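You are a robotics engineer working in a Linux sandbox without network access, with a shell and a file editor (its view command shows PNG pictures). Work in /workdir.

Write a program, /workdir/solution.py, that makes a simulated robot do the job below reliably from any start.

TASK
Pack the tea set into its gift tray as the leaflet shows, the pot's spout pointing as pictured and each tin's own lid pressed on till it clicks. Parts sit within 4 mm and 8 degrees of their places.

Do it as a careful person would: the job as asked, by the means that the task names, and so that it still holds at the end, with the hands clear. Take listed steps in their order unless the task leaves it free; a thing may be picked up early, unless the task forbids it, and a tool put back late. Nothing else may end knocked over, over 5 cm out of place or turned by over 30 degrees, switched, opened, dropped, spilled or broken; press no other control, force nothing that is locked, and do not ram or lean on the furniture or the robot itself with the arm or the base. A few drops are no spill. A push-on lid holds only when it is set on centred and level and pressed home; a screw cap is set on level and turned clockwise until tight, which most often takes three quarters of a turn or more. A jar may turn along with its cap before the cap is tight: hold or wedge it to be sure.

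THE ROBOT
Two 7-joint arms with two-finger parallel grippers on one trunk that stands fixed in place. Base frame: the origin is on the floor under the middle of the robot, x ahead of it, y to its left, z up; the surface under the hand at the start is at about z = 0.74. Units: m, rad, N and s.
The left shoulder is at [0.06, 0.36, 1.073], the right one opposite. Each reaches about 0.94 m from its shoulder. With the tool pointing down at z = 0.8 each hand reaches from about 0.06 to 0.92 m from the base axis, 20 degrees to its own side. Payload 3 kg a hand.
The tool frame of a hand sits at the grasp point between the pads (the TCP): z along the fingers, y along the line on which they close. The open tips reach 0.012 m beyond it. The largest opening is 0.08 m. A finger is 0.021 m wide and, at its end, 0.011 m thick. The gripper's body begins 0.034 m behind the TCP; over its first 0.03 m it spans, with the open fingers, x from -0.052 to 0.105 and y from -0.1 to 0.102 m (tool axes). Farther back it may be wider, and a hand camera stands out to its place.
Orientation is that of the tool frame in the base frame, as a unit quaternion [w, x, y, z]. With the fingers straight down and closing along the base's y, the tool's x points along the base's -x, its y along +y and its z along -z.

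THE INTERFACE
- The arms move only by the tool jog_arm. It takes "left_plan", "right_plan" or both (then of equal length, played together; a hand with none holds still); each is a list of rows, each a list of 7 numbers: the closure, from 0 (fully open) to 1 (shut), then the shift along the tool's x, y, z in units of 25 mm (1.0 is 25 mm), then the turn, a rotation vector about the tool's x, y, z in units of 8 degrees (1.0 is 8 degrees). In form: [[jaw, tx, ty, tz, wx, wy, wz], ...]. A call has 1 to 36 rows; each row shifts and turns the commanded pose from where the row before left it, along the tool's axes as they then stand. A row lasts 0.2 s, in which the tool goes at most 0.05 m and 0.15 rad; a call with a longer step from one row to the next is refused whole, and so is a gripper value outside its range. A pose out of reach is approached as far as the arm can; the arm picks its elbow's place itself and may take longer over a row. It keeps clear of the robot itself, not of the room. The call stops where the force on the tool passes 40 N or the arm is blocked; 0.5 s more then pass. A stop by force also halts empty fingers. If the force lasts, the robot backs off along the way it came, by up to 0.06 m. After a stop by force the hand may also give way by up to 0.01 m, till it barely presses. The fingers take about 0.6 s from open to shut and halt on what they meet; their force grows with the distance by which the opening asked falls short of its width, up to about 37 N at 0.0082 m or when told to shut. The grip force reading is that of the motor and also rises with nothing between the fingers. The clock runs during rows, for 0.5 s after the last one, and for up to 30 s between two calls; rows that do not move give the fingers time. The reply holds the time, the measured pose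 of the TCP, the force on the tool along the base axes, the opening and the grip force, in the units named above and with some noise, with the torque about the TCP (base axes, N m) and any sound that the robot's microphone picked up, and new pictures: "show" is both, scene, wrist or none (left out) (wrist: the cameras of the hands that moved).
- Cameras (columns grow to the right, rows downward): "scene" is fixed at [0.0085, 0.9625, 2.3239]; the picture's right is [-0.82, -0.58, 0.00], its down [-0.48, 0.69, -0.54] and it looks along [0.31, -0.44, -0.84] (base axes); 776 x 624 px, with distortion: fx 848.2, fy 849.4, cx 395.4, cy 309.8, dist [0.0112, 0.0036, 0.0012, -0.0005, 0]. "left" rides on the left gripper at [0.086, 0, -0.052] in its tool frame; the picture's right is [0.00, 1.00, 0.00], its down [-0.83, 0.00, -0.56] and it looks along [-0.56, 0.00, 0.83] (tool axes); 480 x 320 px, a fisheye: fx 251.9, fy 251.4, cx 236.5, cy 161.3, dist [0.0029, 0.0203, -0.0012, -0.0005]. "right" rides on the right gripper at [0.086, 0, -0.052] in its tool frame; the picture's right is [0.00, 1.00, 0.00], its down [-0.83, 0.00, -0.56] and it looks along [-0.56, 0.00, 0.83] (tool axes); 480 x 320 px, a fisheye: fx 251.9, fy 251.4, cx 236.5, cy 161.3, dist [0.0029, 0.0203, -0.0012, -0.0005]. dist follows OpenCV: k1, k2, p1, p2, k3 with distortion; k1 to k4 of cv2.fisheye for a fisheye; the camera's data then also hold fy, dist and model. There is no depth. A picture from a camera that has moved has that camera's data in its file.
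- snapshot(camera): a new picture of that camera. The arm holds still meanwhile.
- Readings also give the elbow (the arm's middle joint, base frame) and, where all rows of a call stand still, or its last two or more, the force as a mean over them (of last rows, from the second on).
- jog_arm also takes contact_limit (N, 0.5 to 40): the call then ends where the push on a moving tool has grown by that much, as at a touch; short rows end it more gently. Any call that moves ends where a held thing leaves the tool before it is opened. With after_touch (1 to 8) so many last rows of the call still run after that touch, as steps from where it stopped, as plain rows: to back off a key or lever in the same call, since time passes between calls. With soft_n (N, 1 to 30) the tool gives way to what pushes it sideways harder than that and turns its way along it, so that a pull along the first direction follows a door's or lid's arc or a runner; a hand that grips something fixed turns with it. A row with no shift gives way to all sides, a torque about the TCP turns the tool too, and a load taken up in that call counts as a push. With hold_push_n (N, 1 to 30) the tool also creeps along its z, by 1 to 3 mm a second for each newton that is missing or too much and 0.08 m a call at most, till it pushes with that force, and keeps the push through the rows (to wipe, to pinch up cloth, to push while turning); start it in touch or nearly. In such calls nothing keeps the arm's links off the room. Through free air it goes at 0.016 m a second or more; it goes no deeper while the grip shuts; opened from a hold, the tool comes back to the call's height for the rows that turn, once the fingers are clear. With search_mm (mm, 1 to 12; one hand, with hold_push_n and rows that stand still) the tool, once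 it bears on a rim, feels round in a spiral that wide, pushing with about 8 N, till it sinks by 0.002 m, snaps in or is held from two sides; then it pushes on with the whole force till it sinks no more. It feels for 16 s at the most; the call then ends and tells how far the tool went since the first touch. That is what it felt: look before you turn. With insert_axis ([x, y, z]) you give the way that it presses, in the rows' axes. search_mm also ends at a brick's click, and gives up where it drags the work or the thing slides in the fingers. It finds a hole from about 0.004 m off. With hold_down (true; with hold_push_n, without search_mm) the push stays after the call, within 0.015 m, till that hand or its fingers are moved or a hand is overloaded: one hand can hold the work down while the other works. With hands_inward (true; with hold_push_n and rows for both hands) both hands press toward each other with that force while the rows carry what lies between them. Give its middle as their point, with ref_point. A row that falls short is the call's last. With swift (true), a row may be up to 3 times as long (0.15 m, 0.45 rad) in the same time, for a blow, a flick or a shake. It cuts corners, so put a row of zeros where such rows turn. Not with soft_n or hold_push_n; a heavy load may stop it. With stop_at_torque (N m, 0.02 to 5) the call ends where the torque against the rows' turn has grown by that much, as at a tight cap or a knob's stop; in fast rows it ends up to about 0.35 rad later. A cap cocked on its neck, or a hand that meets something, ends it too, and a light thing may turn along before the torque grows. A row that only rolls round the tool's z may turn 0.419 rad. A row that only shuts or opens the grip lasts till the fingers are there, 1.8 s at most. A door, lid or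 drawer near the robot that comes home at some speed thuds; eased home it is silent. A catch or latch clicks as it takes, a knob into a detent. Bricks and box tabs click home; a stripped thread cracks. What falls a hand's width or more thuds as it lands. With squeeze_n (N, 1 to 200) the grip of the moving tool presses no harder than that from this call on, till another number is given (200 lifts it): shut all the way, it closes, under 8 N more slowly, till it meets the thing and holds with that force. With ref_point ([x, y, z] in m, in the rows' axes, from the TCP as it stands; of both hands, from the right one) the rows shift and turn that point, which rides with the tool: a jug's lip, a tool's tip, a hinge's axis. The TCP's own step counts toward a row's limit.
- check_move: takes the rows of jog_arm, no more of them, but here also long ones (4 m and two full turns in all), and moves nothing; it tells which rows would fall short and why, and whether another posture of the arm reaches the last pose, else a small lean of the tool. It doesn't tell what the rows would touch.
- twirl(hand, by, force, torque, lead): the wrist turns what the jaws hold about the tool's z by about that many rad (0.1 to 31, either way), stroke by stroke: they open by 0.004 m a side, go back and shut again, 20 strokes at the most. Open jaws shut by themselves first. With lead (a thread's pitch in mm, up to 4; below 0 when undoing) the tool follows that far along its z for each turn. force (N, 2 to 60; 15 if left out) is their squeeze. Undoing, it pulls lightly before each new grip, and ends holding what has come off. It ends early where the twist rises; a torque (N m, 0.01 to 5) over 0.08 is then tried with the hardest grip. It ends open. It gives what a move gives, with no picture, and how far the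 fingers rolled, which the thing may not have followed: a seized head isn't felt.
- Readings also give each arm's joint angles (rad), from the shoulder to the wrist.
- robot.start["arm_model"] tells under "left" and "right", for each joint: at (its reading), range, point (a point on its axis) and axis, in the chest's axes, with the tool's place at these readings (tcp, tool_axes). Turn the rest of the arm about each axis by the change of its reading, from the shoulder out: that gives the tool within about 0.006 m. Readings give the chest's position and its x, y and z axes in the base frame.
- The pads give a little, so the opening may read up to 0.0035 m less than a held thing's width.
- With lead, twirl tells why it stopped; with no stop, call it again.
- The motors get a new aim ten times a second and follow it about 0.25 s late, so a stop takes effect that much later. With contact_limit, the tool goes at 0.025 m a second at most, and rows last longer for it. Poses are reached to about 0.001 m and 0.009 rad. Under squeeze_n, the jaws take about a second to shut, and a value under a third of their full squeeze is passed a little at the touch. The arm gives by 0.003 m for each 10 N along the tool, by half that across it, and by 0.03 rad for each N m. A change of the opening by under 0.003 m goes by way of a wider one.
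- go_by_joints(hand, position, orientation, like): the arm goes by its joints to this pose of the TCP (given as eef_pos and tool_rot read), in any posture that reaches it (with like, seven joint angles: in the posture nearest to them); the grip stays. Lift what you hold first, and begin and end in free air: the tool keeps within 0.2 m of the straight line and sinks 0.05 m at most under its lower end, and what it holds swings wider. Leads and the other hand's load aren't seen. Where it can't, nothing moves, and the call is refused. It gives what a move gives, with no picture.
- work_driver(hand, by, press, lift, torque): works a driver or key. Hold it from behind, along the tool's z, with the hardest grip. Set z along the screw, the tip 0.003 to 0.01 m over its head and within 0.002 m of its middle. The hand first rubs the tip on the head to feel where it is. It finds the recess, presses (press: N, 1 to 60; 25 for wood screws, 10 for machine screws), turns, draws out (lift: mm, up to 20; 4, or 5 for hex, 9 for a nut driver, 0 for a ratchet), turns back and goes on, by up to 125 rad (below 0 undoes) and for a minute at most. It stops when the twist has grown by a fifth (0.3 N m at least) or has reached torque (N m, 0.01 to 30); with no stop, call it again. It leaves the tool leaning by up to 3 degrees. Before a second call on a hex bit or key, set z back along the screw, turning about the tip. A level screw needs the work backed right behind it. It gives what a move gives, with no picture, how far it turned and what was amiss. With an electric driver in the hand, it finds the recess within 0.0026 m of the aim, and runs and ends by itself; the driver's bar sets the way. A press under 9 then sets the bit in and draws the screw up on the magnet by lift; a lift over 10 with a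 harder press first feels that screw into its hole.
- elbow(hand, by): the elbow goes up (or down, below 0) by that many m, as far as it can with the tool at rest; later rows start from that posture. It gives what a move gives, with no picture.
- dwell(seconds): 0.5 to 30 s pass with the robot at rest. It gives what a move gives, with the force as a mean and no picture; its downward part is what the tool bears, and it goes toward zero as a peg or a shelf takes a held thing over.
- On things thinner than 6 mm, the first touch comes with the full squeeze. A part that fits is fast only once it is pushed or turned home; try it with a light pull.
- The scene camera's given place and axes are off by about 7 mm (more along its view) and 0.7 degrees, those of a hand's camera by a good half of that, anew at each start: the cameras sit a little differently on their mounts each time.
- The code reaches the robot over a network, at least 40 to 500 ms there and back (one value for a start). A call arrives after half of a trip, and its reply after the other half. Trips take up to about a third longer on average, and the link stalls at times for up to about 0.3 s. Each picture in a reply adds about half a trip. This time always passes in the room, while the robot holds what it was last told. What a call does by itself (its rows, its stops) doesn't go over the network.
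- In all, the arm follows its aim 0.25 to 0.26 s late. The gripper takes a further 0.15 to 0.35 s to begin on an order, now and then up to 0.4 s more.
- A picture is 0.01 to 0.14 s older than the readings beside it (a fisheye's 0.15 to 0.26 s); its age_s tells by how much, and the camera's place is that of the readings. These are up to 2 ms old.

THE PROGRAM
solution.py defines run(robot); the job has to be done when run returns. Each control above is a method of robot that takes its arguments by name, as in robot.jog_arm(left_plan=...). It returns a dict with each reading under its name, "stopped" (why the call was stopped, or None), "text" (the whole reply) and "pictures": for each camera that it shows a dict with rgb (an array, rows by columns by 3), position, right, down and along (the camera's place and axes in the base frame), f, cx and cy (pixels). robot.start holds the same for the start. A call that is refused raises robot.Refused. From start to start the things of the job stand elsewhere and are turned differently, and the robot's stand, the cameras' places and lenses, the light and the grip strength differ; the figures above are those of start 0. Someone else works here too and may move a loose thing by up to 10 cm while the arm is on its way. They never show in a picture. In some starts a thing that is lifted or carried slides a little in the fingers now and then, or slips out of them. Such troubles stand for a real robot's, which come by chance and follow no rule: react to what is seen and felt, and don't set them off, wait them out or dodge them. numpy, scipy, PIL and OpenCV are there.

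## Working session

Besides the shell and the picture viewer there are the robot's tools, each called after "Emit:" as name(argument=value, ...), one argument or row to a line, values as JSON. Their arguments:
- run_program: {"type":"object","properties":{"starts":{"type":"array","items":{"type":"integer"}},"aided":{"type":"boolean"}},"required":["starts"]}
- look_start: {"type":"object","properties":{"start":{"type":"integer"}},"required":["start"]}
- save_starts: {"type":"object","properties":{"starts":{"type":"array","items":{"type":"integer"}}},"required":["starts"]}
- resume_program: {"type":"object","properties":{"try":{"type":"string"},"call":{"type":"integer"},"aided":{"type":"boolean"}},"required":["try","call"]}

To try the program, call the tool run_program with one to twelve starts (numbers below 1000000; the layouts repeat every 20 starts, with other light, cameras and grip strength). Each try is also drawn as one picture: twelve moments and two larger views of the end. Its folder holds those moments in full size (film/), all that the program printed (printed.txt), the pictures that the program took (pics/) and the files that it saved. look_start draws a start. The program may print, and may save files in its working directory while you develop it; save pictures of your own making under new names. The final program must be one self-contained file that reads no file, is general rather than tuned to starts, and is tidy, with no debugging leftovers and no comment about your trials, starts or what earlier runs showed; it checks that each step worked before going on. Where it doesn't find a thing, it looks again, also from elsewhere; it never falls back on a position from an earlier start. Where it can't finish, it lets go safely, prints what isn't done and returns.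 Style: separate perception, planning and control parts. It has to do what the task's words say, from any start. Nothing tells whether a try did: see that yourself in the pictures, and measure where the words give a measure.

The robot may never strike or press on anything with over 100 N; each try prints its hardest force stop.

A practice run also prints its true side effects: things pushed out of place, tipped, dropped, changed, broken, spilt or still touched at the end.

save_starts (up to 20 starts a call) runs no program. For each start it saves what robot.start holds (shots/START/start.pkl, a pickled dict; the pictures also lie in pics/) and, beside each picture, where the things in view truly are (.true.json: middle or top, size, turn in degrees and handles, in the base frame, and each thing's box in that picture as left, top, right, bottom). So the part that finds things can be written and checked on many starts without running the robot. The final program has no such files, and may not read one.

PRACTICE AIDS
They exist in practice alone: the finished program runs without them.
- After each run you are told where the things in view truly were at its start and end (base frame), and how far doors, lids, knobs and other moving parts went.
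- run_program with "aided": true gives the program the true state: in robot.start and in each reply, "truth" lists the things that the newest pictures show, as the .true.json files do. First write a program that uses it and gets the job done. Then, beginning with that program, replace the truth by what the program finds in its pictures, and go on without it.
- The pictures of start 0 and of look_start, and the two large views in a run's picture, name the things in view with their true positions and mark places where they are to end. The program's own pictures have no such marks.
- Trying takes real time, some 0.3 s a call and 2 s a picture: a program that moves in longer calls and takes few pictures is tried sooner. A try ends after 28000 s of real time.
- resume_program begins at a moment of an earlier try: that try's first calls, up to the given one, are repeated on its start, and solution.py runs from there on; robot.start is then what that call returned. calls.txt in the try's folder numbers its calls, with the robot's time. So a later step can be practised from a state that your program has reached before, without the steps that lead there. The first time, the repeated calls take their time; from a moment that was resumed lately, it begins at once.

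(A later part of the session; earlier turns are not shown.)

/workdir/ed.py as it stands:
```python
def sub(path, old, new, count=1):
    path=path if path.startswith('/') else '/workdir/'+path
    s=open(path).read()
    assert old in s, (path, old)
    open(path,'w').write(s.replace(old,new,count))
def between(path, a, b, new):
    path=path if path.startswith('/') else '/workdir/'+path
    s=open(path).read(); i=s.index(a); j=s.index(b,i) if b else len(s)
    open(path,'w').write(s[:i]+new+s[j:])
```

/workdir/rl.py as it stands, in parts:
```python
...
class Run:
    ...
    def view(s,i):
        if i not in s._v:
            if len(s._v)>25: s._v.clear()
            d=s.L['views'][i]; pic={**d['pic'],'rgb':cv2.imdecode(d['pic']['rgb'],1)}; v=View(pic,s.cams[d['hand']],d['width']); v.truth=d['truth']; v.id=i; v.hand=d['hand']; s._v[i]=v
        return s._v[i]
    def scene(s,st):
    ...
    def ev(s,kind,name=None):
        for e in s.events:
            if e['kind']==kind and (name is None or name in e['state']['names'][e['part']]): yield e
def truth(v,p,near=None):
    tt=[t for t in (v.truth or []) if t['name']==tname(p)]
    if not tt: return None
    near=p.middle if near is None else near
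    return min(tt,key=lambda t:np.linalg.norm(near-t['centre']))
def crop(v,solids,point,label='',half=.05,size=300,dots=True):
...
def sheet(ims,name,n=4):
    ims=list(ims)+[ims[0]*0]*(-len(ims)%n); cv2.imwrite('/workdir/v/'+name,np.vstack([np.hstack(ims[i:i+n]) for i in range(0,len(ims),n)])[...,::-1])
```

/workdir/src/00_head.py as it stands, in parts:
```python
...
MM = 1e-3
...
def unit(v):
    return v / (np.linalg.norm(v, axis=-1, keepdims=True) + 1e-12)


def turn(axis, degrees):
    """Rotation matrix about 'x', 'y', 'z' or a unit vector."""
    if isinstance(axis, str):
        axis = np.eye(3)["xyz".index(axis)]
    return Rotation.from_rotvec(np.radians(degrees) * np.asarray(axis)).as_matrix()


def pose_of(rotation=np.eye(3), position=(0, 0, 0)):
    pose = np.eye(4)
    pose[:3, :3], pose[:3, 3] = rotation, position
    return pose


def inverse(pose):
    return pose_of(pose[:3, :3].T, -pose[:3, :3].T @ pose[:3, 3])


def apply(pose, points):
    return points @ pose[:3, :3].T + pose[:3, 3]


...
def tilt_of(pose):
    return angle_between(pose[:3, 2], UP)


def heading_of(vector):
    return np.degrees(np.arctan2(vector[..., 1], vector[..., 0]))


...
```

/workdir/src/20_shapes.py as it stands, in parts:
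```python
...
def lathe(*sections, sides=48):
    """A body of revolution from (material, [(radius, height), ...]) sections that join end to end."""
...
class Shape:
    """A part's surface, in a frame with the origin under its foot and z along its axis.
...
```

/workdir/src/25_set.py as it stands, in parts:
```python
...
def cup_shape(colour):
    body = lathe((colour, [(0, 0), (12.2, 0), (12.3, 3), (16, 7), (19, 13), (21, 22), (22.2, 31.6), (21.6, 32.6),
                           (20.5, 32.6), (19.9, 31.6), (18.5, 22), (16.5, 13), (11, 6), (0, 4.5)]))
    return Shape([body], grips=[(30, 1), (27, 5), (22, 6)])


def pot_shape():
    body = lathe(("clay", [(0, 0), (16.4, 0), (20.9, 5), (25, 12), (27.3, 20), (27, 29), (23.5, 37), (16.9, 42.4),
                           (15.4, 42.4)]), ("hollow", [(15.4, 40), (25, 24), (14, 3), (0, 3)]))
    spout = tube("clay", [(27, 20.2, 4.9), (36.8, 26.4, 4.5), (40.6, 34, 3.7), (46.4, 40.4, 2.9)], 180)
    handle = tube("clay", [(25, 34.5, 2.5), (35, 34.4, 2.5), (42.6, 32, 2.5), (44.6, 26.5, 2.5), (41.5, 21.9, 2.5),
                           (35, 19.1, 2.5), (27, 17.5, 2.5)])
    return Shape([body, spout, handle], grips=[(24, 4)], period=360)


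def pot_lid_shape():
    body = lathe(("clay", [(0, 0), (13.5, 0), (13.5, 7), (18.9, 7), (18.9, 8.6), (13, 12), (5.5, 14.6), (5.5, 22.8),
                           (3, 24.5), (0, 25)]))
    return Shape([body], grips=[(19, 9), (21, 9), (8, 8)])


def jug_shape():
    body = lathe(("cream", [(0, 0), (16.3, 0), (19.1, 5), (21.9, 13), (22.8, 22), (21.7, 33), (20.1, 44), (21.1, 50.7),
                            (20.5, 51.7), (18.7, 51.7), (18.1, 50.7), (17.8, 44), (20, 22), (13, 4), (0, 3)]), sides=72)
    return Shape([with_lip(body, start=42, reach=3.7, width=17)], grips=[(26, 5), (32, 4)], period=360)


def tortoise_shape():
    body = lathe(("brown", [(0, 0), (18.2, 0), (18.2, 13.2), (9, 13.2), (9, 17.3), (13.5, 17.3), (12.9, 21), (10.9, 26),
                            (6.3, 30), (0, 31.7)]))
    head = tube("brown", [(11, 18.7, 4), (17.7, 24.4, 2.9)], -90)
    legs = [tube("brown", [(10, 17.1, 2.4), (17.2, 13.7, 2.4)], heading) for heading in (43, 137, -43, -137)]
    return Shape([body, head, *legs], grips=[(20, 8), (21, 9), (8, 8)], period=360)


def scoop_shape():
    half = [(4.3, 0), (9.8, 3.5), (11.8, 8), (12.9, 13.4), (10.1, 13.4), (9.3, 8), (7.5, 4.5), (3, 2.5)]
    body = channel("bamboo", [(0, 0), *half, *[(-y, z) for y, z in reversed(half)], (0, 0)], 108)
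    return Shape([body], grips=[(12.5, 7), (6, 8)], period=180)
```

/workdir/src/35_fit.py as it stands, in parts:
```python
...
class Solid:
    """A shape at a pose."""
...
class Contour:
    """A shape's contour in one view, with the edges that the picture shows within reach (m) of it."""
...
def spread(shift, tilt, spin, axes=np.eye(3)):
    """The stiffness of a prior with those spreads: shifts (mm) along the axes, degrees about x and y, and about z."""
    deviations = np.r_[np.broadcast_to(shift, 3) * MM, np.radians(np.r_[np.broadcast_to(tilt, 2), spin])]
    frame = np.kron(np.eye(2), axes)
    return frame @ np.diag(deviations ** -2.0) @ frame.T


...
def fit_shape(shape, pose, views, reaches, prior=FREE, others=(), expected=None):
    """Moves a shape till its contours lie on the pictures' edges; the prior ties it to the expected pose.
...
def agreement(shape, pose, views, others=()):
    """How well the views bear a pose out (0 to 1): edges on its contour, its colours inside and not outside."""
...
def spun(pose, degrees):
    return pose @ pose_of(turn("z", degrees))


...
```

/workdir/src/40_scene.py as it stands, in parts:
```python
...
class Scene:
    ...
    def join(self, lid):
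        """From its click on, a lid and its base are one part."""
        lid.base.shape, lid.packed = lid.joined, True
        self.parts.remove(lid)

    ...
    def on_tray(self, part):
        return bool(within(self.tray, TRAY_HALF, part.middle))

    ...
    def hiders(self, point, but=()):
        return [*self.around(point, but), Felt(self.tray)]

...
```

View /workdir/v/a1.png

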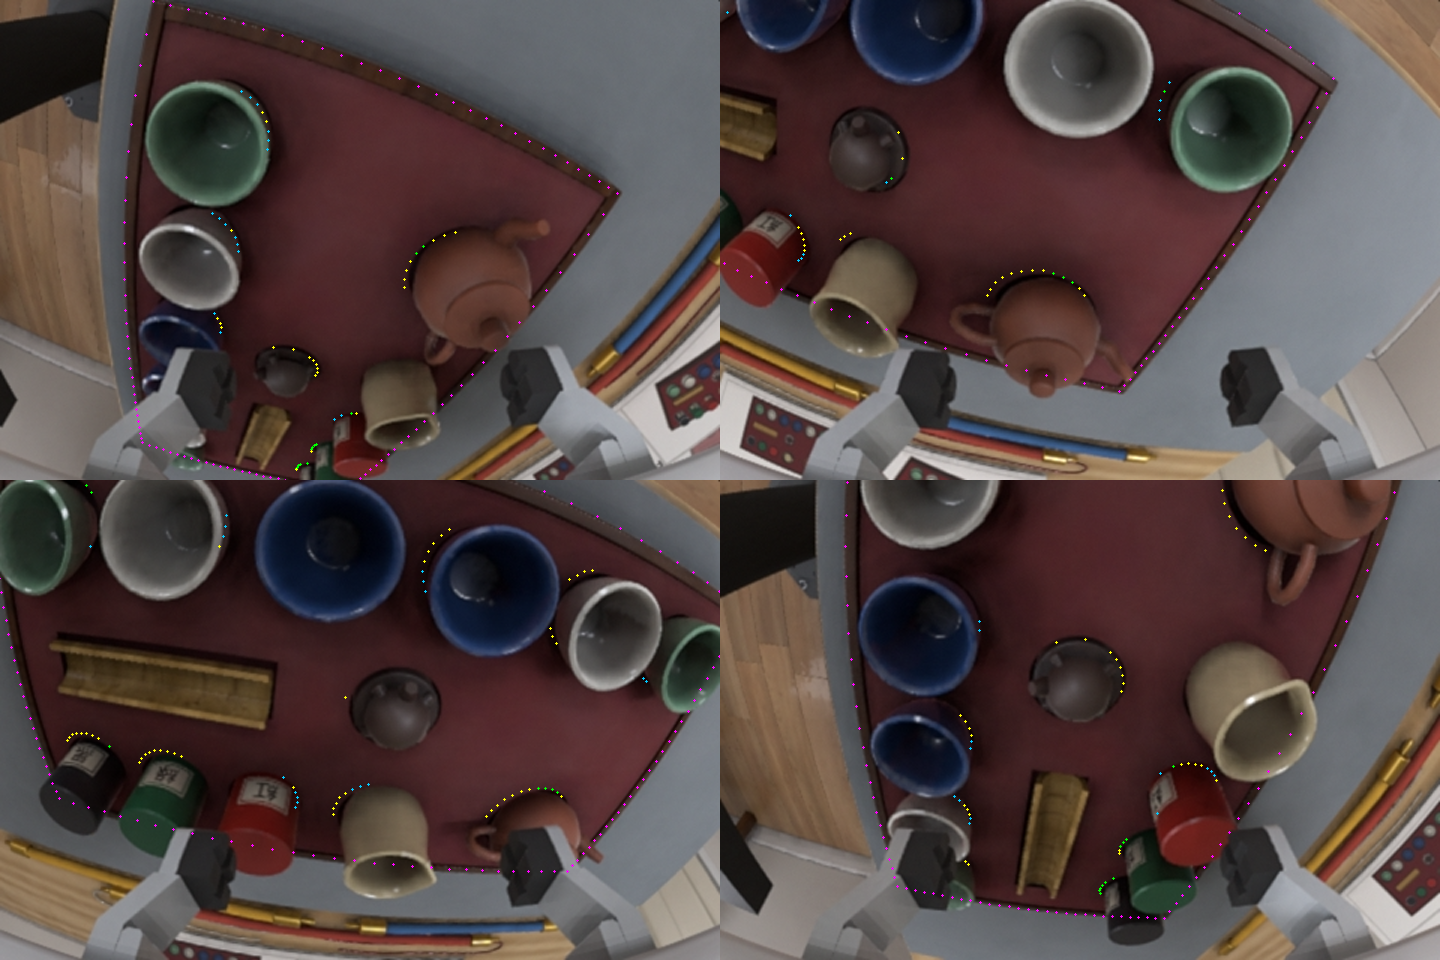

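```bash
cd /workdir && sed -n '/== step pot/,/== step L-pot/p' runs/011_start0/dev.txt | grep -v -E "elbow|track" | cut -c1-200 | head -48; echo ...;  sed -n '/^2441 == step L-pot/,/== step cup/p' runs/011_start0/dev.txt | grep -v -E "elbow|track" | cut -c1-200 | head -30
```

```text
 373 == step pot 
 401    review pot v34 0.75 moved (-0.9,-1.5,1.3) tilt 0 err(0.1,-0.2,-0.5) tilt 0/0 yaw -0
 402    move pot left final from [ 0.4  -0.21] pitch -0>0 head -140>80 w 54.5 gaps (7.0,7.0)
 411    refit pot v36 0.78 moved (-0.2,-0.3,-0.1) tilt 0 err(-0.1,-0.5,-0.6) tilt 0/0 yaw 0
 414    feel touched False miss (0.0,0.8,-1.3) F [0.0, -0.4, -0.5]
 417    grip w 55.8 f 14.5
 424    reply {} stopped in row 14 (left hand): the held thing left the tool; the commanded pose is now the measured one heard None F [0.4, 0.4, 0.1] at (433.0,-96.8,810.8) w 32.6
 424    SETBACK Slipped stopped in row 14 (left hand): the held thing left the tool
 425 == step pot set aside
 434    SETBACK Slipped it has left the fingers
 436 == step pot look around
 460    examine pot v40 [0.77 0.28] 0.00  
 474    examine pot v42 [0.44 0.34] 0.00  
 484    examine pot v44 [0.62 0.31] 0.00  
 495    examine pot v46 [0.6  0.24] 0.00  
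 650    examine pot v75 [ 0.42 -0.15] 0.52 tilt 0 err(0.6,2.0,-2.3) tilt 0/0 yaw -178
 650 == step pot 
 681    review pot v77 0.58 moved (-0.1,-2.1,-0.1) tilt 0 err(0.5,-0.2,-2.4) tilt 0/0 yaw -179
 683    move pot left final from [ 0.42 -0.16] pitch -0>0 head -100>-90 w 54.6 gaps (7.0,7.0)
 694    refit pot v79 0.47 moved (-0.7,0.1,0.9) tilt 0 err(-0.2,-0.1,-1.5) tilt 0/0 yaw 180
 698    feel touched False miss (0.9,0.2,0.6) F [-0.3, 0.2, -0.1]
 700    grip w 56.4 f 13.3
 710    held pot v80 0.60 moved (0.2,1.2,0.5) tilt 2 err(0.3,0.5,-0.1) tilt 2/0 yaw 180
 719    feel touched True miss (-1.2,-1.5,6.0) F [0.0, 0.2, 0.0]
 726    refit pot v81 0.58 moved (0.0,0.1,0.8) tilt 1 err(-0.3,0.8,0.0) tilt 1/2 yaw -180
 726    seated pot True (1.2,-1.2,-1.1) tilt 0.8 yaw 1.0
 726 == step L-pot 
2319 == step pot 
2349    review L-pot v225 0.46 moved (-1.3,-0.1,2.5) tilt 1 err(-0.5,-0.4,2.1) tilt 1/0
2351    move L-pot left SPOT [0.62 0.42] from [0.55 0.27] pitch 1>0 head -10>-20 w 11.0 gaps (7.0,7.0)
2359    refit L-pot v227 0.63 moved (-0.1,0.1,-0.3) tilt 1 err(-0.6,-0.3,1.9) tilt 1/0
2362    feel touched False miss (0.2,-0.2,1.3) F [-0.6, 0.1, -0.1]
2364    grip w 10.9 f 16.0
2374    held L-pot v228 0.87 moved (-0.7,0.2,-1.6) tilt 0 err(-1.2,0.8,0.5) tilt 0/1
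2377    feel touched True miss (0.6,-0.0,7.1) F [-0.4, -1.0, 0.5]
2381 == step pot 
2398    review pot v229 0.76 moved (-0.2,0.1,-0.5) tilt 0 err(-0.9,0.9,0.9) tilt 0/0 yaw -1
2398    seated pot False (1.1,-1.4,0.2) tilt 0.0 yaw 179.8
2399    move pot left final from [0.55 0.27] pitch 0>0 head -120>60 w 54.6 gaps (7.0,7.0)
2410    refit pot v231 0.67 moved (0.2,0.0,-0.3) tilt 0 err(-0.6,0.9,0.7) tilt 0/0 yaw -1
2412    feel touched False miss (-0.5,0.3,0.7) F [-0.1, 0.0, -0.5]
2414    grip w 56.4 f 12.7
2426    held pot v232 0.64 moved (-0.3,-1.1,-0.7) tilt 0 err(-1.6,-1.9,1.0) tilt 0/1 yaw -0
2436    feel touched True miss (0.3,0.2,7.3) F [0.5, -0.3, -0.1]
2441    refit pot v233 0.75 moved (-1.0,0.2,0.4) tilt 1 err(-0.7,-1.3,0.5) tilt 1/0 yaw 0
2441    seated pot True (-0.1,-1.1,-0.2) tilt 1.2 yaw 0.5
2441 == step L-pot 
2819 == step pot 
...
2441 == step L-pot 
2453    review L-pot v234 0.75 moved (-0.9,-0.7,-8.0) tilt 179 err(-0.9,0.2,-7.1) tilt 179/0
2469    review cup1(gre v236 0.64 moved (-1.8,-0.6,-2.6) tilt 1 err(-1.2,-0.0,2.3) tilt 1/0
2471    move cup1(gre left SPOT [0.5  0.43] from [0.42 0.3 ] pitch -1>0 head -60>-70 w 44.4 gaps (7.0,7.0)
2479    refit cup1(gre v238 0.68 moved (0.2,0.5,-0.5) tilt 1 err(-0.9,0.5,1.9) tilt 1/0
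2480    feel touched False miss (-1.0,-0.7,1.2) F [-0.2, -0.8, -0.6]
2482    grip w 44.4 f 13.2
2491    held cup1(gre v239 0.70 moved (-0.3,0.7,-0.9) tilt 1 err(0.1,0.9,1.4) tilt 1/1
2495    feel touched True miss (0.7,0.3,8.3) F [0.1, -0.9, 0.0]
2498 == step L-pot 
2515    review L-pot v240 0.77 moved (-0.2,-0.0,-0.1) tilt 179 err(-1.1,0.2,-7.2) tilt 179/0
2517    move L-pot left SPOT [0.6  0.53] from [0.62 0.42] pitch -14>60 head -7>77 w 37.8 gaps (7.0,7.0)
2525    refit L-pot v242 0.58 moved (0.7,0.1,-1.1) tilt 178 err(-0.3,0.3,-8.3) tilt 178/0
2529    feel touched False miss (-1.5,-0.3,0.0) F [0.5, 0.6, -1.4]
2531    grip w 37.7 f 14.3
2543    held L-pot v243 0.31 moved (0.3,1.9,-3.1) tilt 124 err(-2.6,-5.7,-5.1) tilt 124/78
2550    held L-pot v244 0.33 moved (-0.1,-0.3,-0.7) tilt 105 err(-1.9,-7.5,-3.1) tilt 105/97
2557    feel touched True miss (0.2,-0.2,15.5) F [0.3, -0.6, -1.2]
2562    held L-pot v245 0.33 moved (0.0,-0.3,-0.4) tilt 105 err(-2.6,-8.0,-3.2) tilt 105/97
2568    feel touched True miss (-0.6,0.5,14.2) F [1.0, 0.4, 0.2]
2572 == step L-pot 
2588    review L-pot v246 0.79 moved (3.2,17.2,-14.1) tilt 137 err(0.0,-0.4,-0.3) tilt 137/135
2590    move L-pot left SPOT [0.63 0.42] from [0.6  0.54] pitch -22>55 head -108>-34 w 37.8 gaps (7.0,7.0)
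2599    refit L-pot v248 0.52 moved (-0.3,-0.8,0.9) tilt 136 err(-0.3,-1.2,0.5) tilt 136/135
2603    feel touched False miss (-0.8,0.3,-0.7) F [-0.3, 0.2, -0.3]
2605    grip w 38.0 f 13.1
2614    held L-pot v249 0.79 moved (-0.8,0.4,-0.5) tilt 58 err(0.2,-0.3,-1.4) tilt 58/59
2621    feel touched True miss (0.2,-0.4,5.6) F [0.5, -0.3, 0.4]
2624 == step L-pot 
2633    review L-pot v250 0.68 moved (14.2,-10.3,-3.4) tilt 0 err(-1.2,0.2,2.6) tilt 0/0
```

```bash
cd /workdir && cat > a7.py <<'EOF'
from rl import *
import collections,sys
out=collections.defaultdict(lambda:collections.defaultdict(list)); Z=collections.defaultdict(list)
for name in ['011_start5','011_start0','011_start8','011_start3']:
    R=Run(name)
    for e in R.ev('refit'):
        sc=R.scene(e['state']); p=sc.parts[e['part']]
        if len(e['views'])==3 and not e['args'] and tilt_of(e['pose'])<2 and not sc.on_tray(p) and ' tin' not in p.name:
            vs=[R.view(i) for i in e['views']]; t=truth(vs[0],p)
            if not t or t['tilt']>1: continue
            others=sc.hiders(p.middle,[p]); sh=p.shape; key=p.name if 'cup' not in p.name else p.name[7:-1]
            pose=e['pose'].copy(); free=fit_shape(sh,pose,vs,(3,2,1.5,1.5),spread(5,.1,.7),others); pose[2,3]=t['foot_top_z'][0]
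            pose=fit_shape(sh,pose,vs,(3,2,1.5,1.5),spread((5,5,.02),.1,.7),others)
            Z[key].append(((free[2,3]-pose[2,3])/MM,(pose[:3,3]-t['centre'])@unit(np.mean([v.tool[:3,0] for v in vs],0)*[1,1,0])/MM,agreement(sh,free,vs,others),agreement(sh,pose,vs,others)))
            for v in vs:
                c=Contour(sh,pose,v,2*MM,others); l=apply(inverse(pose),c.points)/MM; r=np.hypot(l[:,0],l[:,1]) if not sh.long else abs(l[:,1]); d=c.directions@pose[:3,:3]
                rad=(d[:,:2]*unit(l[:,:2])).sum(1) if not sh.long else d[:,1]*np.sign(l[:,1]); ang=np.round(np.degrees(np.arctan2(d[:,2],rad))/45).astype(int)*45
                for k,o,s in zip(zip((l[:,2]//4*4).astype(int),(r//4*4).astype(int),ang),c.offsets/c.scale/MM,c.strength): out[key][k].append((o,s))
for key in out:
    print(key,len(Z[key]),'zfree,xerr,score free,fixed',np.mean(Z[key],0),np.std(Z[key],0)[:2]); n=sum(map(len,out[key].values()))
    print('   ',' | '.join('z%d r%d a%d: %.2f s%.2f'%(*k,np.median(np.array(v)[:,0]),np.median(np.array(v)[:,1])) for k,v in sorted(out[key].items()) if len(v)>.025*n))
EOF
python a7.py
```

```text
pot 4 zfree,xerr,score free,fixed [-0.43 -0.27  0.7   0.7 ] [0.38 0.31]
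    z12 r24 a0: -0.10 s0.43 | z16 r24 a0: -0.08 s0.44 | z20 r24 a0: 0.01 s0.43 | z24 r24 a0: -0.22 s0.41 | z28 r24 a0: -0.43 s0.42 | z32 r24 a45: -0.40 s0.27 | z36 r20 a45: -0.51 s0.39 | z40 r12 a-180: -0.30 s0.32 | z40 r12 a135: 0.00 s0.58 | z40 r12 a180: -0.12 s0.52
lid of the pot 8 zfree,xerr,score free,fixed [0.57 0.52 0.73 0.73] [0.7  0.58]
    z4 r16 a-45: -0.05 s0.67 | z4 r16 a0: 0.02 s0.64 | z8 r16 a0: 0.17 s0.60 | z8 r16 a45: 0.20 s0.58 | z12 r4 a0: -0.22 s0.18 | z16 r4 a0: -0.42 s0.21 | z20 r4 a0: 0.07 s0.16 | z20 r4 a45: 1.18 s0.48
jug 4 zfree,xerr,score free,fixed [-0.04 -0.39  0.65  0.64] [0.42 0.3 ]
    z0 r16 a-45: -0.22 s0.26 | z4 r16 a-45: -0.45 s0.28 | z4 r16 a0: -0.34 s0.29 | z8 r20 a0: -0.33 s0.27 | z12 r20 a0: -0.41 s0.30 | z16 r20 a0: -0.27 s0.25 | z20 r20 a0: 0.05 s0.16 | z24 r20 a0: 0.27 s0.14 | z28 r20 a0: 0.11 s0.12 | z32 r20 a0: -0.33 s0.13 | z36 r20 a0: -0.71 s0.22 | z40 r20 a0: -0.28 s0.34 | z48 r16 a135: 0.10 s0.39 | z48 r16 a180: 0.06 s0.33 | z48 r20 a0: 0.23 s0.36 | z48 r20 a45: 0.17 s0.35
scoop 5 zfree,xerr,score free,fixed [-1.19 -1.02  0.8   0.75] [0.52 0.49]
    z0 r0 a90: -0.47 s0.55 | z4 r8 a-45: -0.06 s0.63 | z8 r8 a180: 0.35 s0.44 | z8 r12 a0: 0.28 s0.60 | z12 r8 a135: -0.26 s0.33 | z12 r8 a180: -0.01 s0.32 | z12 r12 a0: -0.14 s0.62 | z12 r12 a45: -0.27 s0.62
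tortoise 16 zfree,xerr,score free,fixed [ 0.23 -0.06  0.69  0.69] [0.32 0.67]
    z0 r16 a-45: -0.34 s0.34 | z0 r16 a0: -0.28 s0.28 | z4 r16 a0: 0.06 s0.37 | z8 r16 a0: 0.14 s0.39 | z12 r16 a0: 0.12 s0.41 | z12 r16 a45: 0.12 s0.34 | z16 r12 a-45: -0.36 s0.19 | z16 r12 a0: 0.33 s0.20 | z20 r12 a0: 0.73 s0.34 | z24 r8 a45: 0.06 s0.42
green 9 zfree,xerr,score free,fixed [2.57 0.35 0.73 0.65] [0.66 0.53]
    z0 r12 a-45: -0.91 s0.25 | z8 r16 a-45: -0.53 s0.30 | z12 r16 a0: -0.30 s0.30 | z16 r16 a0: 0.20 s0.27 | z16 r20 a0: 0.19 s0.28 | z20 r20 a0: -0.00 s0.40 | z24 r20 a0: 0.83 s0.43 | z28 r16 a180: 0.03 s0.36 | z28 r20 a0: 1.15 s0.37 | z32 r20 a45: 1.12 s0.39 | z32 r20 a135: 0.30 s0.38
white 8 zfree,xerr,score free,fixed [2.78 0.06 0.66 0.61] [0.36 0.58]
    z0 r12 a-45: -0.59 s0.37 | z8 r16 a-45: -0.22 s0.43 | z12 r16 a0: -0.03 s0.42 | z16 r16 a0: 0.34 s0.39 | z16 r20 a0: 0.10 s0.38 | z20 r20 a0: 0.20 s0.44 | z24 r20 a0: 1.01 s0.44 | z28 r16 a180: 0.07 s0.36 | z28 r20 a0: 1.27 s0.44 | z32 r20 a45: 1.20 s0.40 | z32 r20 a135: 0.27 s0.39
blue 10 zfree,xerr,score free,fixed [2.24 0.58 0.74 0.69] [0.35 0.6 ]
    z0 r12 a-45: -0.89 s0.27 | z8 r16 a-45: -0.64 s0.32 | z12 r16 a0: -0.48 s0.32 | z16 r16 a0: -0.02 s0.31 | z16 r20 a0: -0.35 s0.32 | z20 r20 a0: -0.08 s0.44 | z24 r20 a0: 0.73 s0.49 | z28 r16 a180: -0.01 s0.41 | z28 r20 a0: 1.00 s0.50 | z32 r20 a45: 1.01 s0.54 | z32 r20 a135: 0.28 s0.41
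```

```bash
cd /workdir && python - <<'EOF'
from ed import *
p='src/25_set.py'
between(p,'    body = lathe((colour, [(0, 0), (12.2, 0)','    return Shape([body], grips=[(30','''    body = lathe((colour, [(0, 0), (11.2, 0), (11.5, 3), (15.3, 7), (18.6, 13), (21.4, 22), (23.4, 31.5), (22.6, 32.7),
                           (21, 32.7), (20, 31.6), (18.5, 22), (16.5, 13), (11, 6), (0, 4.5)]))
''')
sub(p,'''(13, 12), (5.5, 14.6), (5.5, 22.8),
                           (3, 24.5), (0, 25)]))''','''(13, 12), (5.2, 14.6), (5.6, 24),
                           (4.6, 25), (0, 25)]))''')
sub(p,'(13.5, 17.3), (12.9, 21), (10.9, 26)','(13.5, 17.3), (13.5, 21), (11.1, 26)')
sub(p,'(11.8, 8), (12.9, 13.4), (10.1, 13.4), (9.3, 8)','(12, 8), (12.9, 12.6), (10.1, 12.6), (9.3, 8)')
sub(p,'grips=[(12.5, 7), (6, 8)]','grips=[(11.5, 7), (6, 8)]')
sub(p,'(27, 29), (23.5, 37)','(26.6, 29), (23.1, 36.7)')
sub(p,'(16.3, 0), (19.1, 5), (21.9, 13), (22.8, 22), (21.7, 33), (20.1, 44)','(16.1, 0), (18.7, 5), (21.5, 13), (22.9, 23), (21.4, 33), (19.9, 42)')
EOF
python a7.py | grep -A1 -E "^(lid|scoop|green|white|blue|tort|jug)" | cut -c1-420
```

```text
lid of the pot 8 zfree,xerr,score free,fixed [0.59 0.49 0.71 0.71] [0.62 0.58]
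    z4 r16 a-45: -0.04 s0.67 | z4 r16 a0: 0.02 s0.64 | z8 r16 a0: 0.16 s0.60 | z8 r16 a45: 0.19 s0.58 | z12 r4 a0: 0.03 s0.20 | z16 r4 a0: -0.68 s0.23 | z20 r4 a0: 0.00 s0.19 | z20 r4 a45: 1.08 s0.51 | z24 r4 a0: -0.10 s0.16 | z24 r4 a45: 0.47 s0.49
jug 4 zfree,xerr,score free,fixed [ 0.25 -0.32  0.64  0.64] [0.37 0.42]
    z0 r16 a-45: -0.11 s0.26 | z4 r16 a-45: -0.14 s0.28 | z4 r16 a0: -0.04 s0.29 | z8 r20 a0: -0.03 s0.27 | z12 r20 a0: -0.08 s0.27 | z16 r20 a0: -0.07 s0.25 | z20 r20 a0: -0.03 s0.16 | z24 r20 a0: 0.24 s0.11 | z28 r20 a0: 0.18 s0.12 | z32 r20 a0: -0.42 s0.15 | z36 r20 a0: -0.39 s0.23 | z48 r16 a135: 0.18 s0.38 | z48 r16 a180: 0.06 s0.34 | z48 r20 a0: 0.29 s0.37 | z48 r20 a45: 0.21 s0.35
scoop 5 zfree,xerr,score free,fixed [-0.62 -0.98  0.8   0.78] [0.6  0.52]
    z0 r0 a90: -0.43 s0.56 | z4 r8 a-45: -0.09 s0.63 | z8 r8 a180: 0.30 s0.45 | z8 r12 a0: 0.13 s0.59 | z12 r8 a135: 0.07 s0.32 | z12 r8 a180: 0.10 s0.33 | z12 r12 a0: 0.00 s0.62 | z12 r12 a45: 0.13 s0.61
tortoise 16 zfree,xerr,score free,fixed [-0.01 -0.06  0.69  0.69] [0.31 0.66]
    z0 r16 a-45: -0.34 s0.34 | z0 r16 a0: -0.27 s0.28 | z4 r16 a0: 0.05 s0.37 | z8 r16 a0: 0.15 s0.39 | z12 r16 a0: 0.13 s0.42 | z12 r16 a45: 0.12 s0.34 | z16 r12 a-45: -0.35 s0.19 | z16 r12 a0: 0.18 s0.19 | z20 r12 a0: 0.57 s0.35 | z24 r8 a45: -0.10 s0.40
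green 9 zfree,xerr,score free,fixed [ 0.35 -0.1   0.79  0.78] [0.43 0.5 ]
    z0 r8 a-45: 0.08 s0.23 | z8 r16 a-45: 0.05 s0.27 | z12 r16 a-45: -0.02 s0.29 | z12 r16 a0: 0.17 s0.30 | z16 r16 a0: 0.33 s0.28 | z16 r20 a0: 0.31 s0.29 | z20 r20 a0: -0.42 s0.31 | z24 r20 a0: -0.40 s0.42 | z28 r16 a135: 0.26 s0.39 | z28 r20 a0: -0.18 s0.47 | z28 r20 a45: 0.12 s0.37 | z28 r20 a135: 0.23 s0.41 | z32 r20 a45: 0.19 s0.43 | z32 r20 a135: 0.22 s0.39
white 8 zfree,xerr,score free,fixed [ 0.85 -0.1   0.75  0.74] [0.58 0.58]
    z0 r8 a-45: 0.17 s0.32 | z8 r16 a-45: 0.30 s0.39 | z12 r16 a-45: 0.17 s0.41 | z12 r16 a0: 0.32 s0.41 | z16 r16 a0: 0.45 s0.39 | z16 r20 a0: 0.45 s0.38 | z20 r20 a0: 0.17 s0.39 | z24 r20 a0: -0.33 s0.49 | z28 r16 a135: 0.37 s0.39 | z28 r20 a0: -0.13 s0.54 | z28 r20 a45: 0.36 s0.46 | z28 r20 a135: 0.33 s0.39 | z32 r20 a45: 0.43 s0.43 | z32 r20 a135: 0.48 s0.44
blue 10 zfree,xerr,score free,fixed [-0.17 -0.19  0.8   0.79] [0.71 0.6 ]
    z0 r8 a-45: -0.17 s0.25 | z4 r12 a-45: 0.00 s0.25 | z8 r16 a-45: 0.03 s0.31 | z12 r16 a-45: -0.02 s0.33 | z12 r16 a0: 0.18 s0.33 | z16 r16 a0: 0.27 s0.31 | z16 r20 a0: 0.27 s0.30 | z20 r20 a0: -0.37 s0.36 | z24 r20 a0: -0.35 s0.47 | z28 r16 a135: 0.04 s0.44 | z28 r20 a0: -0.24 s0.51 | z28 r20 a45: 0.00 s0.51 | z28 r20 a135: 0.03 s0.45 | z32 r20 a45: -0.02 s0.55 | z32 r20 a135: 0.00 s0.43
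```

```bash
cd /workdir && python - <<'EOF'
from ed import *
sub('src/25_set.py','(18.6, 13), (21.4, 22), (23.4, 31.5), (22.6, 32.7),\n                           (21, 32.7), (20, 31.6)','(18.9, 13), (21.3, 22), (22, 26), (23.3, 31.5),\n                           (22.7, 32.8), (21, 32.8), (19.9, 31.6)')
EOF
for s in 3 0 8; do grep -E "(review|refit|held|examine) (red|green|black)T .*yaw|move (red|green|black)T" runs/011_start$s/dev.txt | awk '{print}' | grep -v "0\.[0-3][0-9] " | sed -E 's/moved \([^)]*\)//' | cut -c1-120 | head -$((s==3?16:s==0?24:0)); echo; done
```

```text
 433    examine redT v33 [ 0.56 -0.03] 0.66 tilt 0 err(0.5,-0.2,-0.4) tilt 0/0 yaw 2
 461    examine greenT v35 [ 0.49 -0.38] 0.66 tilt 0 err(0.5,-0.2,-0.7) tilt 0/0 yaw 2
 760    review redT v54 0.67  tilt 0 err(-0.3,0.3,0.7) tilt 0/0 yaw -8
 761    move redT left final from [ 0.56 -0.03] pitch -0>0 head -71>-69 w 36.7 gaps (7.0,7.0)
 774    refit redT v56 0.58  tilt 0 err(-0.2,0.3,0.5) tilt 0/0 yaw -8
 793    held redT v57 0.46  tilt 0 err(-0.7,0.7,-0.2) tilt 0/0 yaw -9
 810    refit redT v58 0.42  tilt 0 err(-0.7,1.3,1.2) tilt 0/0 yaw -8
 835    review greenT v59 0.64  tilt 0 err(0.4,-0.4,-0.7) tilt 0/0 yaw 2
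 837    move greenT right final from [ 0.49 -0.38] pitch -0>0 head 26>81 w 36.8 gaps (7.0,7.0)
 845    refit greenT v61 0.64  tilt 0 err(0.0,-0.3,-0.6) tilt 0/0 yaw 2
 869    held greenT v62 0.72  tilt 1 err(-0.6,-0.8,-1.0) tilt 1/0 yaw -0
 882    refit greenT v63 0.56  tilt 1 err(-0.7,-1.6,0.6) tilt 1/0 yaw -0
 908    review blackT v64 0.75  tilt 0 err(-0.2,0.3,1.1) tilt 0/0 yaw -0
 918    refit blackT v66 0.69  tilt 0 err(-0.1,0.5,0.8) tilt 0/0 yaw -1
1120    refit greenT v79 0.45  tilt 1 err(-0.3,-1.4,3.2) tilt 1/0 yaw 1
1195    refit blackT v87 0.50  tilt 1 err(-0.6,-0.6,2.2) tilt 1/0 yaw -1

 257    examine blackT v24 [ 0.54 -0.13] 0.51 tilt 154 err(6.2,156.5,-17.1) tilt 154/0 yaw -12
 281    examine greenT v26 [ 0.69 -0.11] 0.69 tilt 0 err(0.5,1.5,-0.5) tilt 0/0 yaw 1
 310    examine blackT v28 [ 0.54 -0.28] 0.66 tilt 0 err(0.4,1.3,-0.4) tilt 0/0 yaw -1
 368    examine redT v32 [ 0.74 -0.21] 0.65 tilt 90 err(1.4,0.5,-1.7) tilt 90/90 yaw 0
 894    review redT v92 0.64  tilt 90 err(1.5,0.5,-1.9) tilt 90/90 yaw -0
 901    move redT right SPOT [ 0.44 -0.12] from [ 0.75 -0.21] pitch -22>58 head -175>-179 w 36.6 gaps (5.0,7.0)
 952    review redT v95 0.65  tilt 90 err(1.6,0.6,-1.9) tilt 90/90 yaw 0
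 955    move redT right SPOT [ 0.4  -0.12] from [ 0.75 -0.21] pitch -20>58 head -179>-166 w 36.8 gaps (5.0,7.0)
 993    held redT v98 0.69  tilt 10 err(1.2,1.1,-0.4) tilt 10/13 yaw -3
1031    review redT v99 0.64  tilt 0 err(0.7,1.3,-0.5) tilt 0/0 yaw 1
1032    move redT left final from [ 0.4  -0.12] pitch -0>0 head -51>-50 w 36.8 gaps (7.0,7.0)
1052    refit redT v101 0.69  tilt 0 err(0.2,0.5,0.5) tilt 0/0 yaw 1
1073    held redT v102 0.59  tilt 0 err(-0.4,1.0,0.2) tilt 0/1 yaw 1
1088    refit redT v103 0.55  tilt 1 err(-1.1,1.4,1.6) tilt 1/0 yaw 1
1105    review greenT v104 0.69  tilt 0 err(0.2,0.1,0.5) tilt 0/0 yaw 1
1107    move greenT left final from [ 0.69 -0.11] pitch -0>0 head -49>-110 w 36.8 gaps (7.0,7.0)
1118    refit greenT v106 0.69  tilt 0 err(0.2,0.2,0.6) tilt 0/0 yaw 0
1131    held greenT v107 0.75  tilt 0 err(0.1,-0.7,-0.4) tilt 0/1 yaw -0
1144    refit greenT v108 0.49  tilt 0 err(-0.4,-0.4,0.9) tilt 0/0 yaw -0
1164    review blackT v109 0.65  tilt 0 err(0.3,1.2,0.1) tilt 0/0 yaw -1
1166    move blackT right final from [ 0.54 -0.28] pitch 0>0 head 141>120 w 36.8 gaps (7.0,7.0)
1176    refit blackT v111 0.46  tilt 0 err(0.3,0.9,-0.1) tilt 0/0 yaw -0
1190    held blackT v112 0.53  tilt 0 err(0.8,0.9,-0.5) tilt 0/0 yaw 1
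1202    refit blackT v113 0.40  tilt 0 err(0.1,1.6,-0.8) tilt 0/0 yaw 1
```

```bash
cd /workdir && cat > a8.py <<'EOF'
from rl import *
ims=[]
for name,nm in [('011_start3','red tin'),('011_start5','red tin'),('011_start8','red tin')]:
    R=Run(name); e=next(e for e in R.ev('review') if e['state']['names'][e['part']]==nm and e['kw'].get('thorough'))
    sc=R.scene(e['state']); p=sc.parts[e['part']]; vs=[R.view(i) for i in e['views']]; t=truth(vs[0],p); print(name,t['yaw'],heading_of(e['pose'][:3,0]))
    tp=pose_of(turn('z',t['yaw']),e['pose'][:3,3]); others=sc.hiders(p.middle,[p])
    print(' '.join('%d:%.2f'%(a,agreement(p.shape,spun(tp,a),vs,others)) for a in range(-20,21,4)))
    for v in vs: ims.append(crop(v,[Solid(p.shape,tp)],p.middle,name,half=.035,size=400))
sheet(ims,'a1.png',4)
EOF
python a8.py;  grep -E "redT" runs/011_start3/dev.txt | sed -n '8,22p' | cut -c1-130
```

```text
011_start3 97.0 88.62067283145514
-20:0.67 -16:0.67 -12:0.68 -8:0.70 -4:0.67 0:0.68 4:0.68 8:0.68 12:0.68 16:0.68 20:0.67
011_start5 46.0 45.43870959584107
-20:0.64 -16:0.65 -12:0.66 -8:0.66 -4:0.68 0:0.68 4:0.68 8:0.67 12:0.67 16:0.65 20:0.65
011_start8 60.0 59.214312047905686
-20:0.62 -16:0.62 -12:0.65 -8:0.65 -4:0.65 0:0.66 4:0.64 8:0.65 12:0.64 16:0.63 20:0.62
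 743 == step redT 
 760    review redT v54 0.67 moved (-0.9,1.8,0.4) tilt 0 err(-0.3,0.3,0.7) tilt 0/0 yaw -8
 761    move redT left final from [ 0.56 -0.03] pitch -0>0 head -71>-69 w 36.7 gaps (7.0,7.0)
 774    refit redT v56 0.58 moved (0.2,0.0,-0.2) tilt 0 err(-0.2,0.3,0.5) tilt 0/0 yaw -8
 793    held redT v57 0.46 moved (-0.2,0.8,0.0) tilt 0 err(-0.7,0.7,-0.2) tilt 0/0 yaw -9
 810    refit redT v58 0.42 moved (-0.5,0.4,0.7) tilt 0 err(-0.7,1.3,1.2) tilt 0/0 yaw -8
 810    seated redT True (-0.2,-0.3,-0.4) tilt 0.5 yaw 0.5
 971 == step L-redT 
 993    review L-redT v70 0.93 moved (-0.7,0.4,3.0) tilt 0 err(0.4,-0.3,-1.4) tilt 0/0
 994    move L-redT right final from [ 0.57 -0.28] pitch 0>0 head 120>120 w 37.2 gaps (7.0,4.0)
1006    refit L-redT v72 0.41 moved (-0.0,-0.2,0.1) tilt 0 err(0.4,-0.5,-1.3) tilt 0/0
1027    held L-redT v73 0.57 moved (0.5,0.1,0.1) tilt 1 err(-0.1,-1.3,-0.3) tilt 1/0
1027    refit redT v73 0.22 moved (-1.0,-0.3,0.0) tilt 0 err(-1.1,0.9,1.4) tilt 0/0 yaw -8
1051    refit redT v74 0.36 moved (0.8,-1.1,1.1) tilt 1 err(0.6,-3.0,4.5) tilt 1/0 yaw -8
1051    seated redT True (0.8,0.4,0.6) tilt 0.8 yaw 0.5
```

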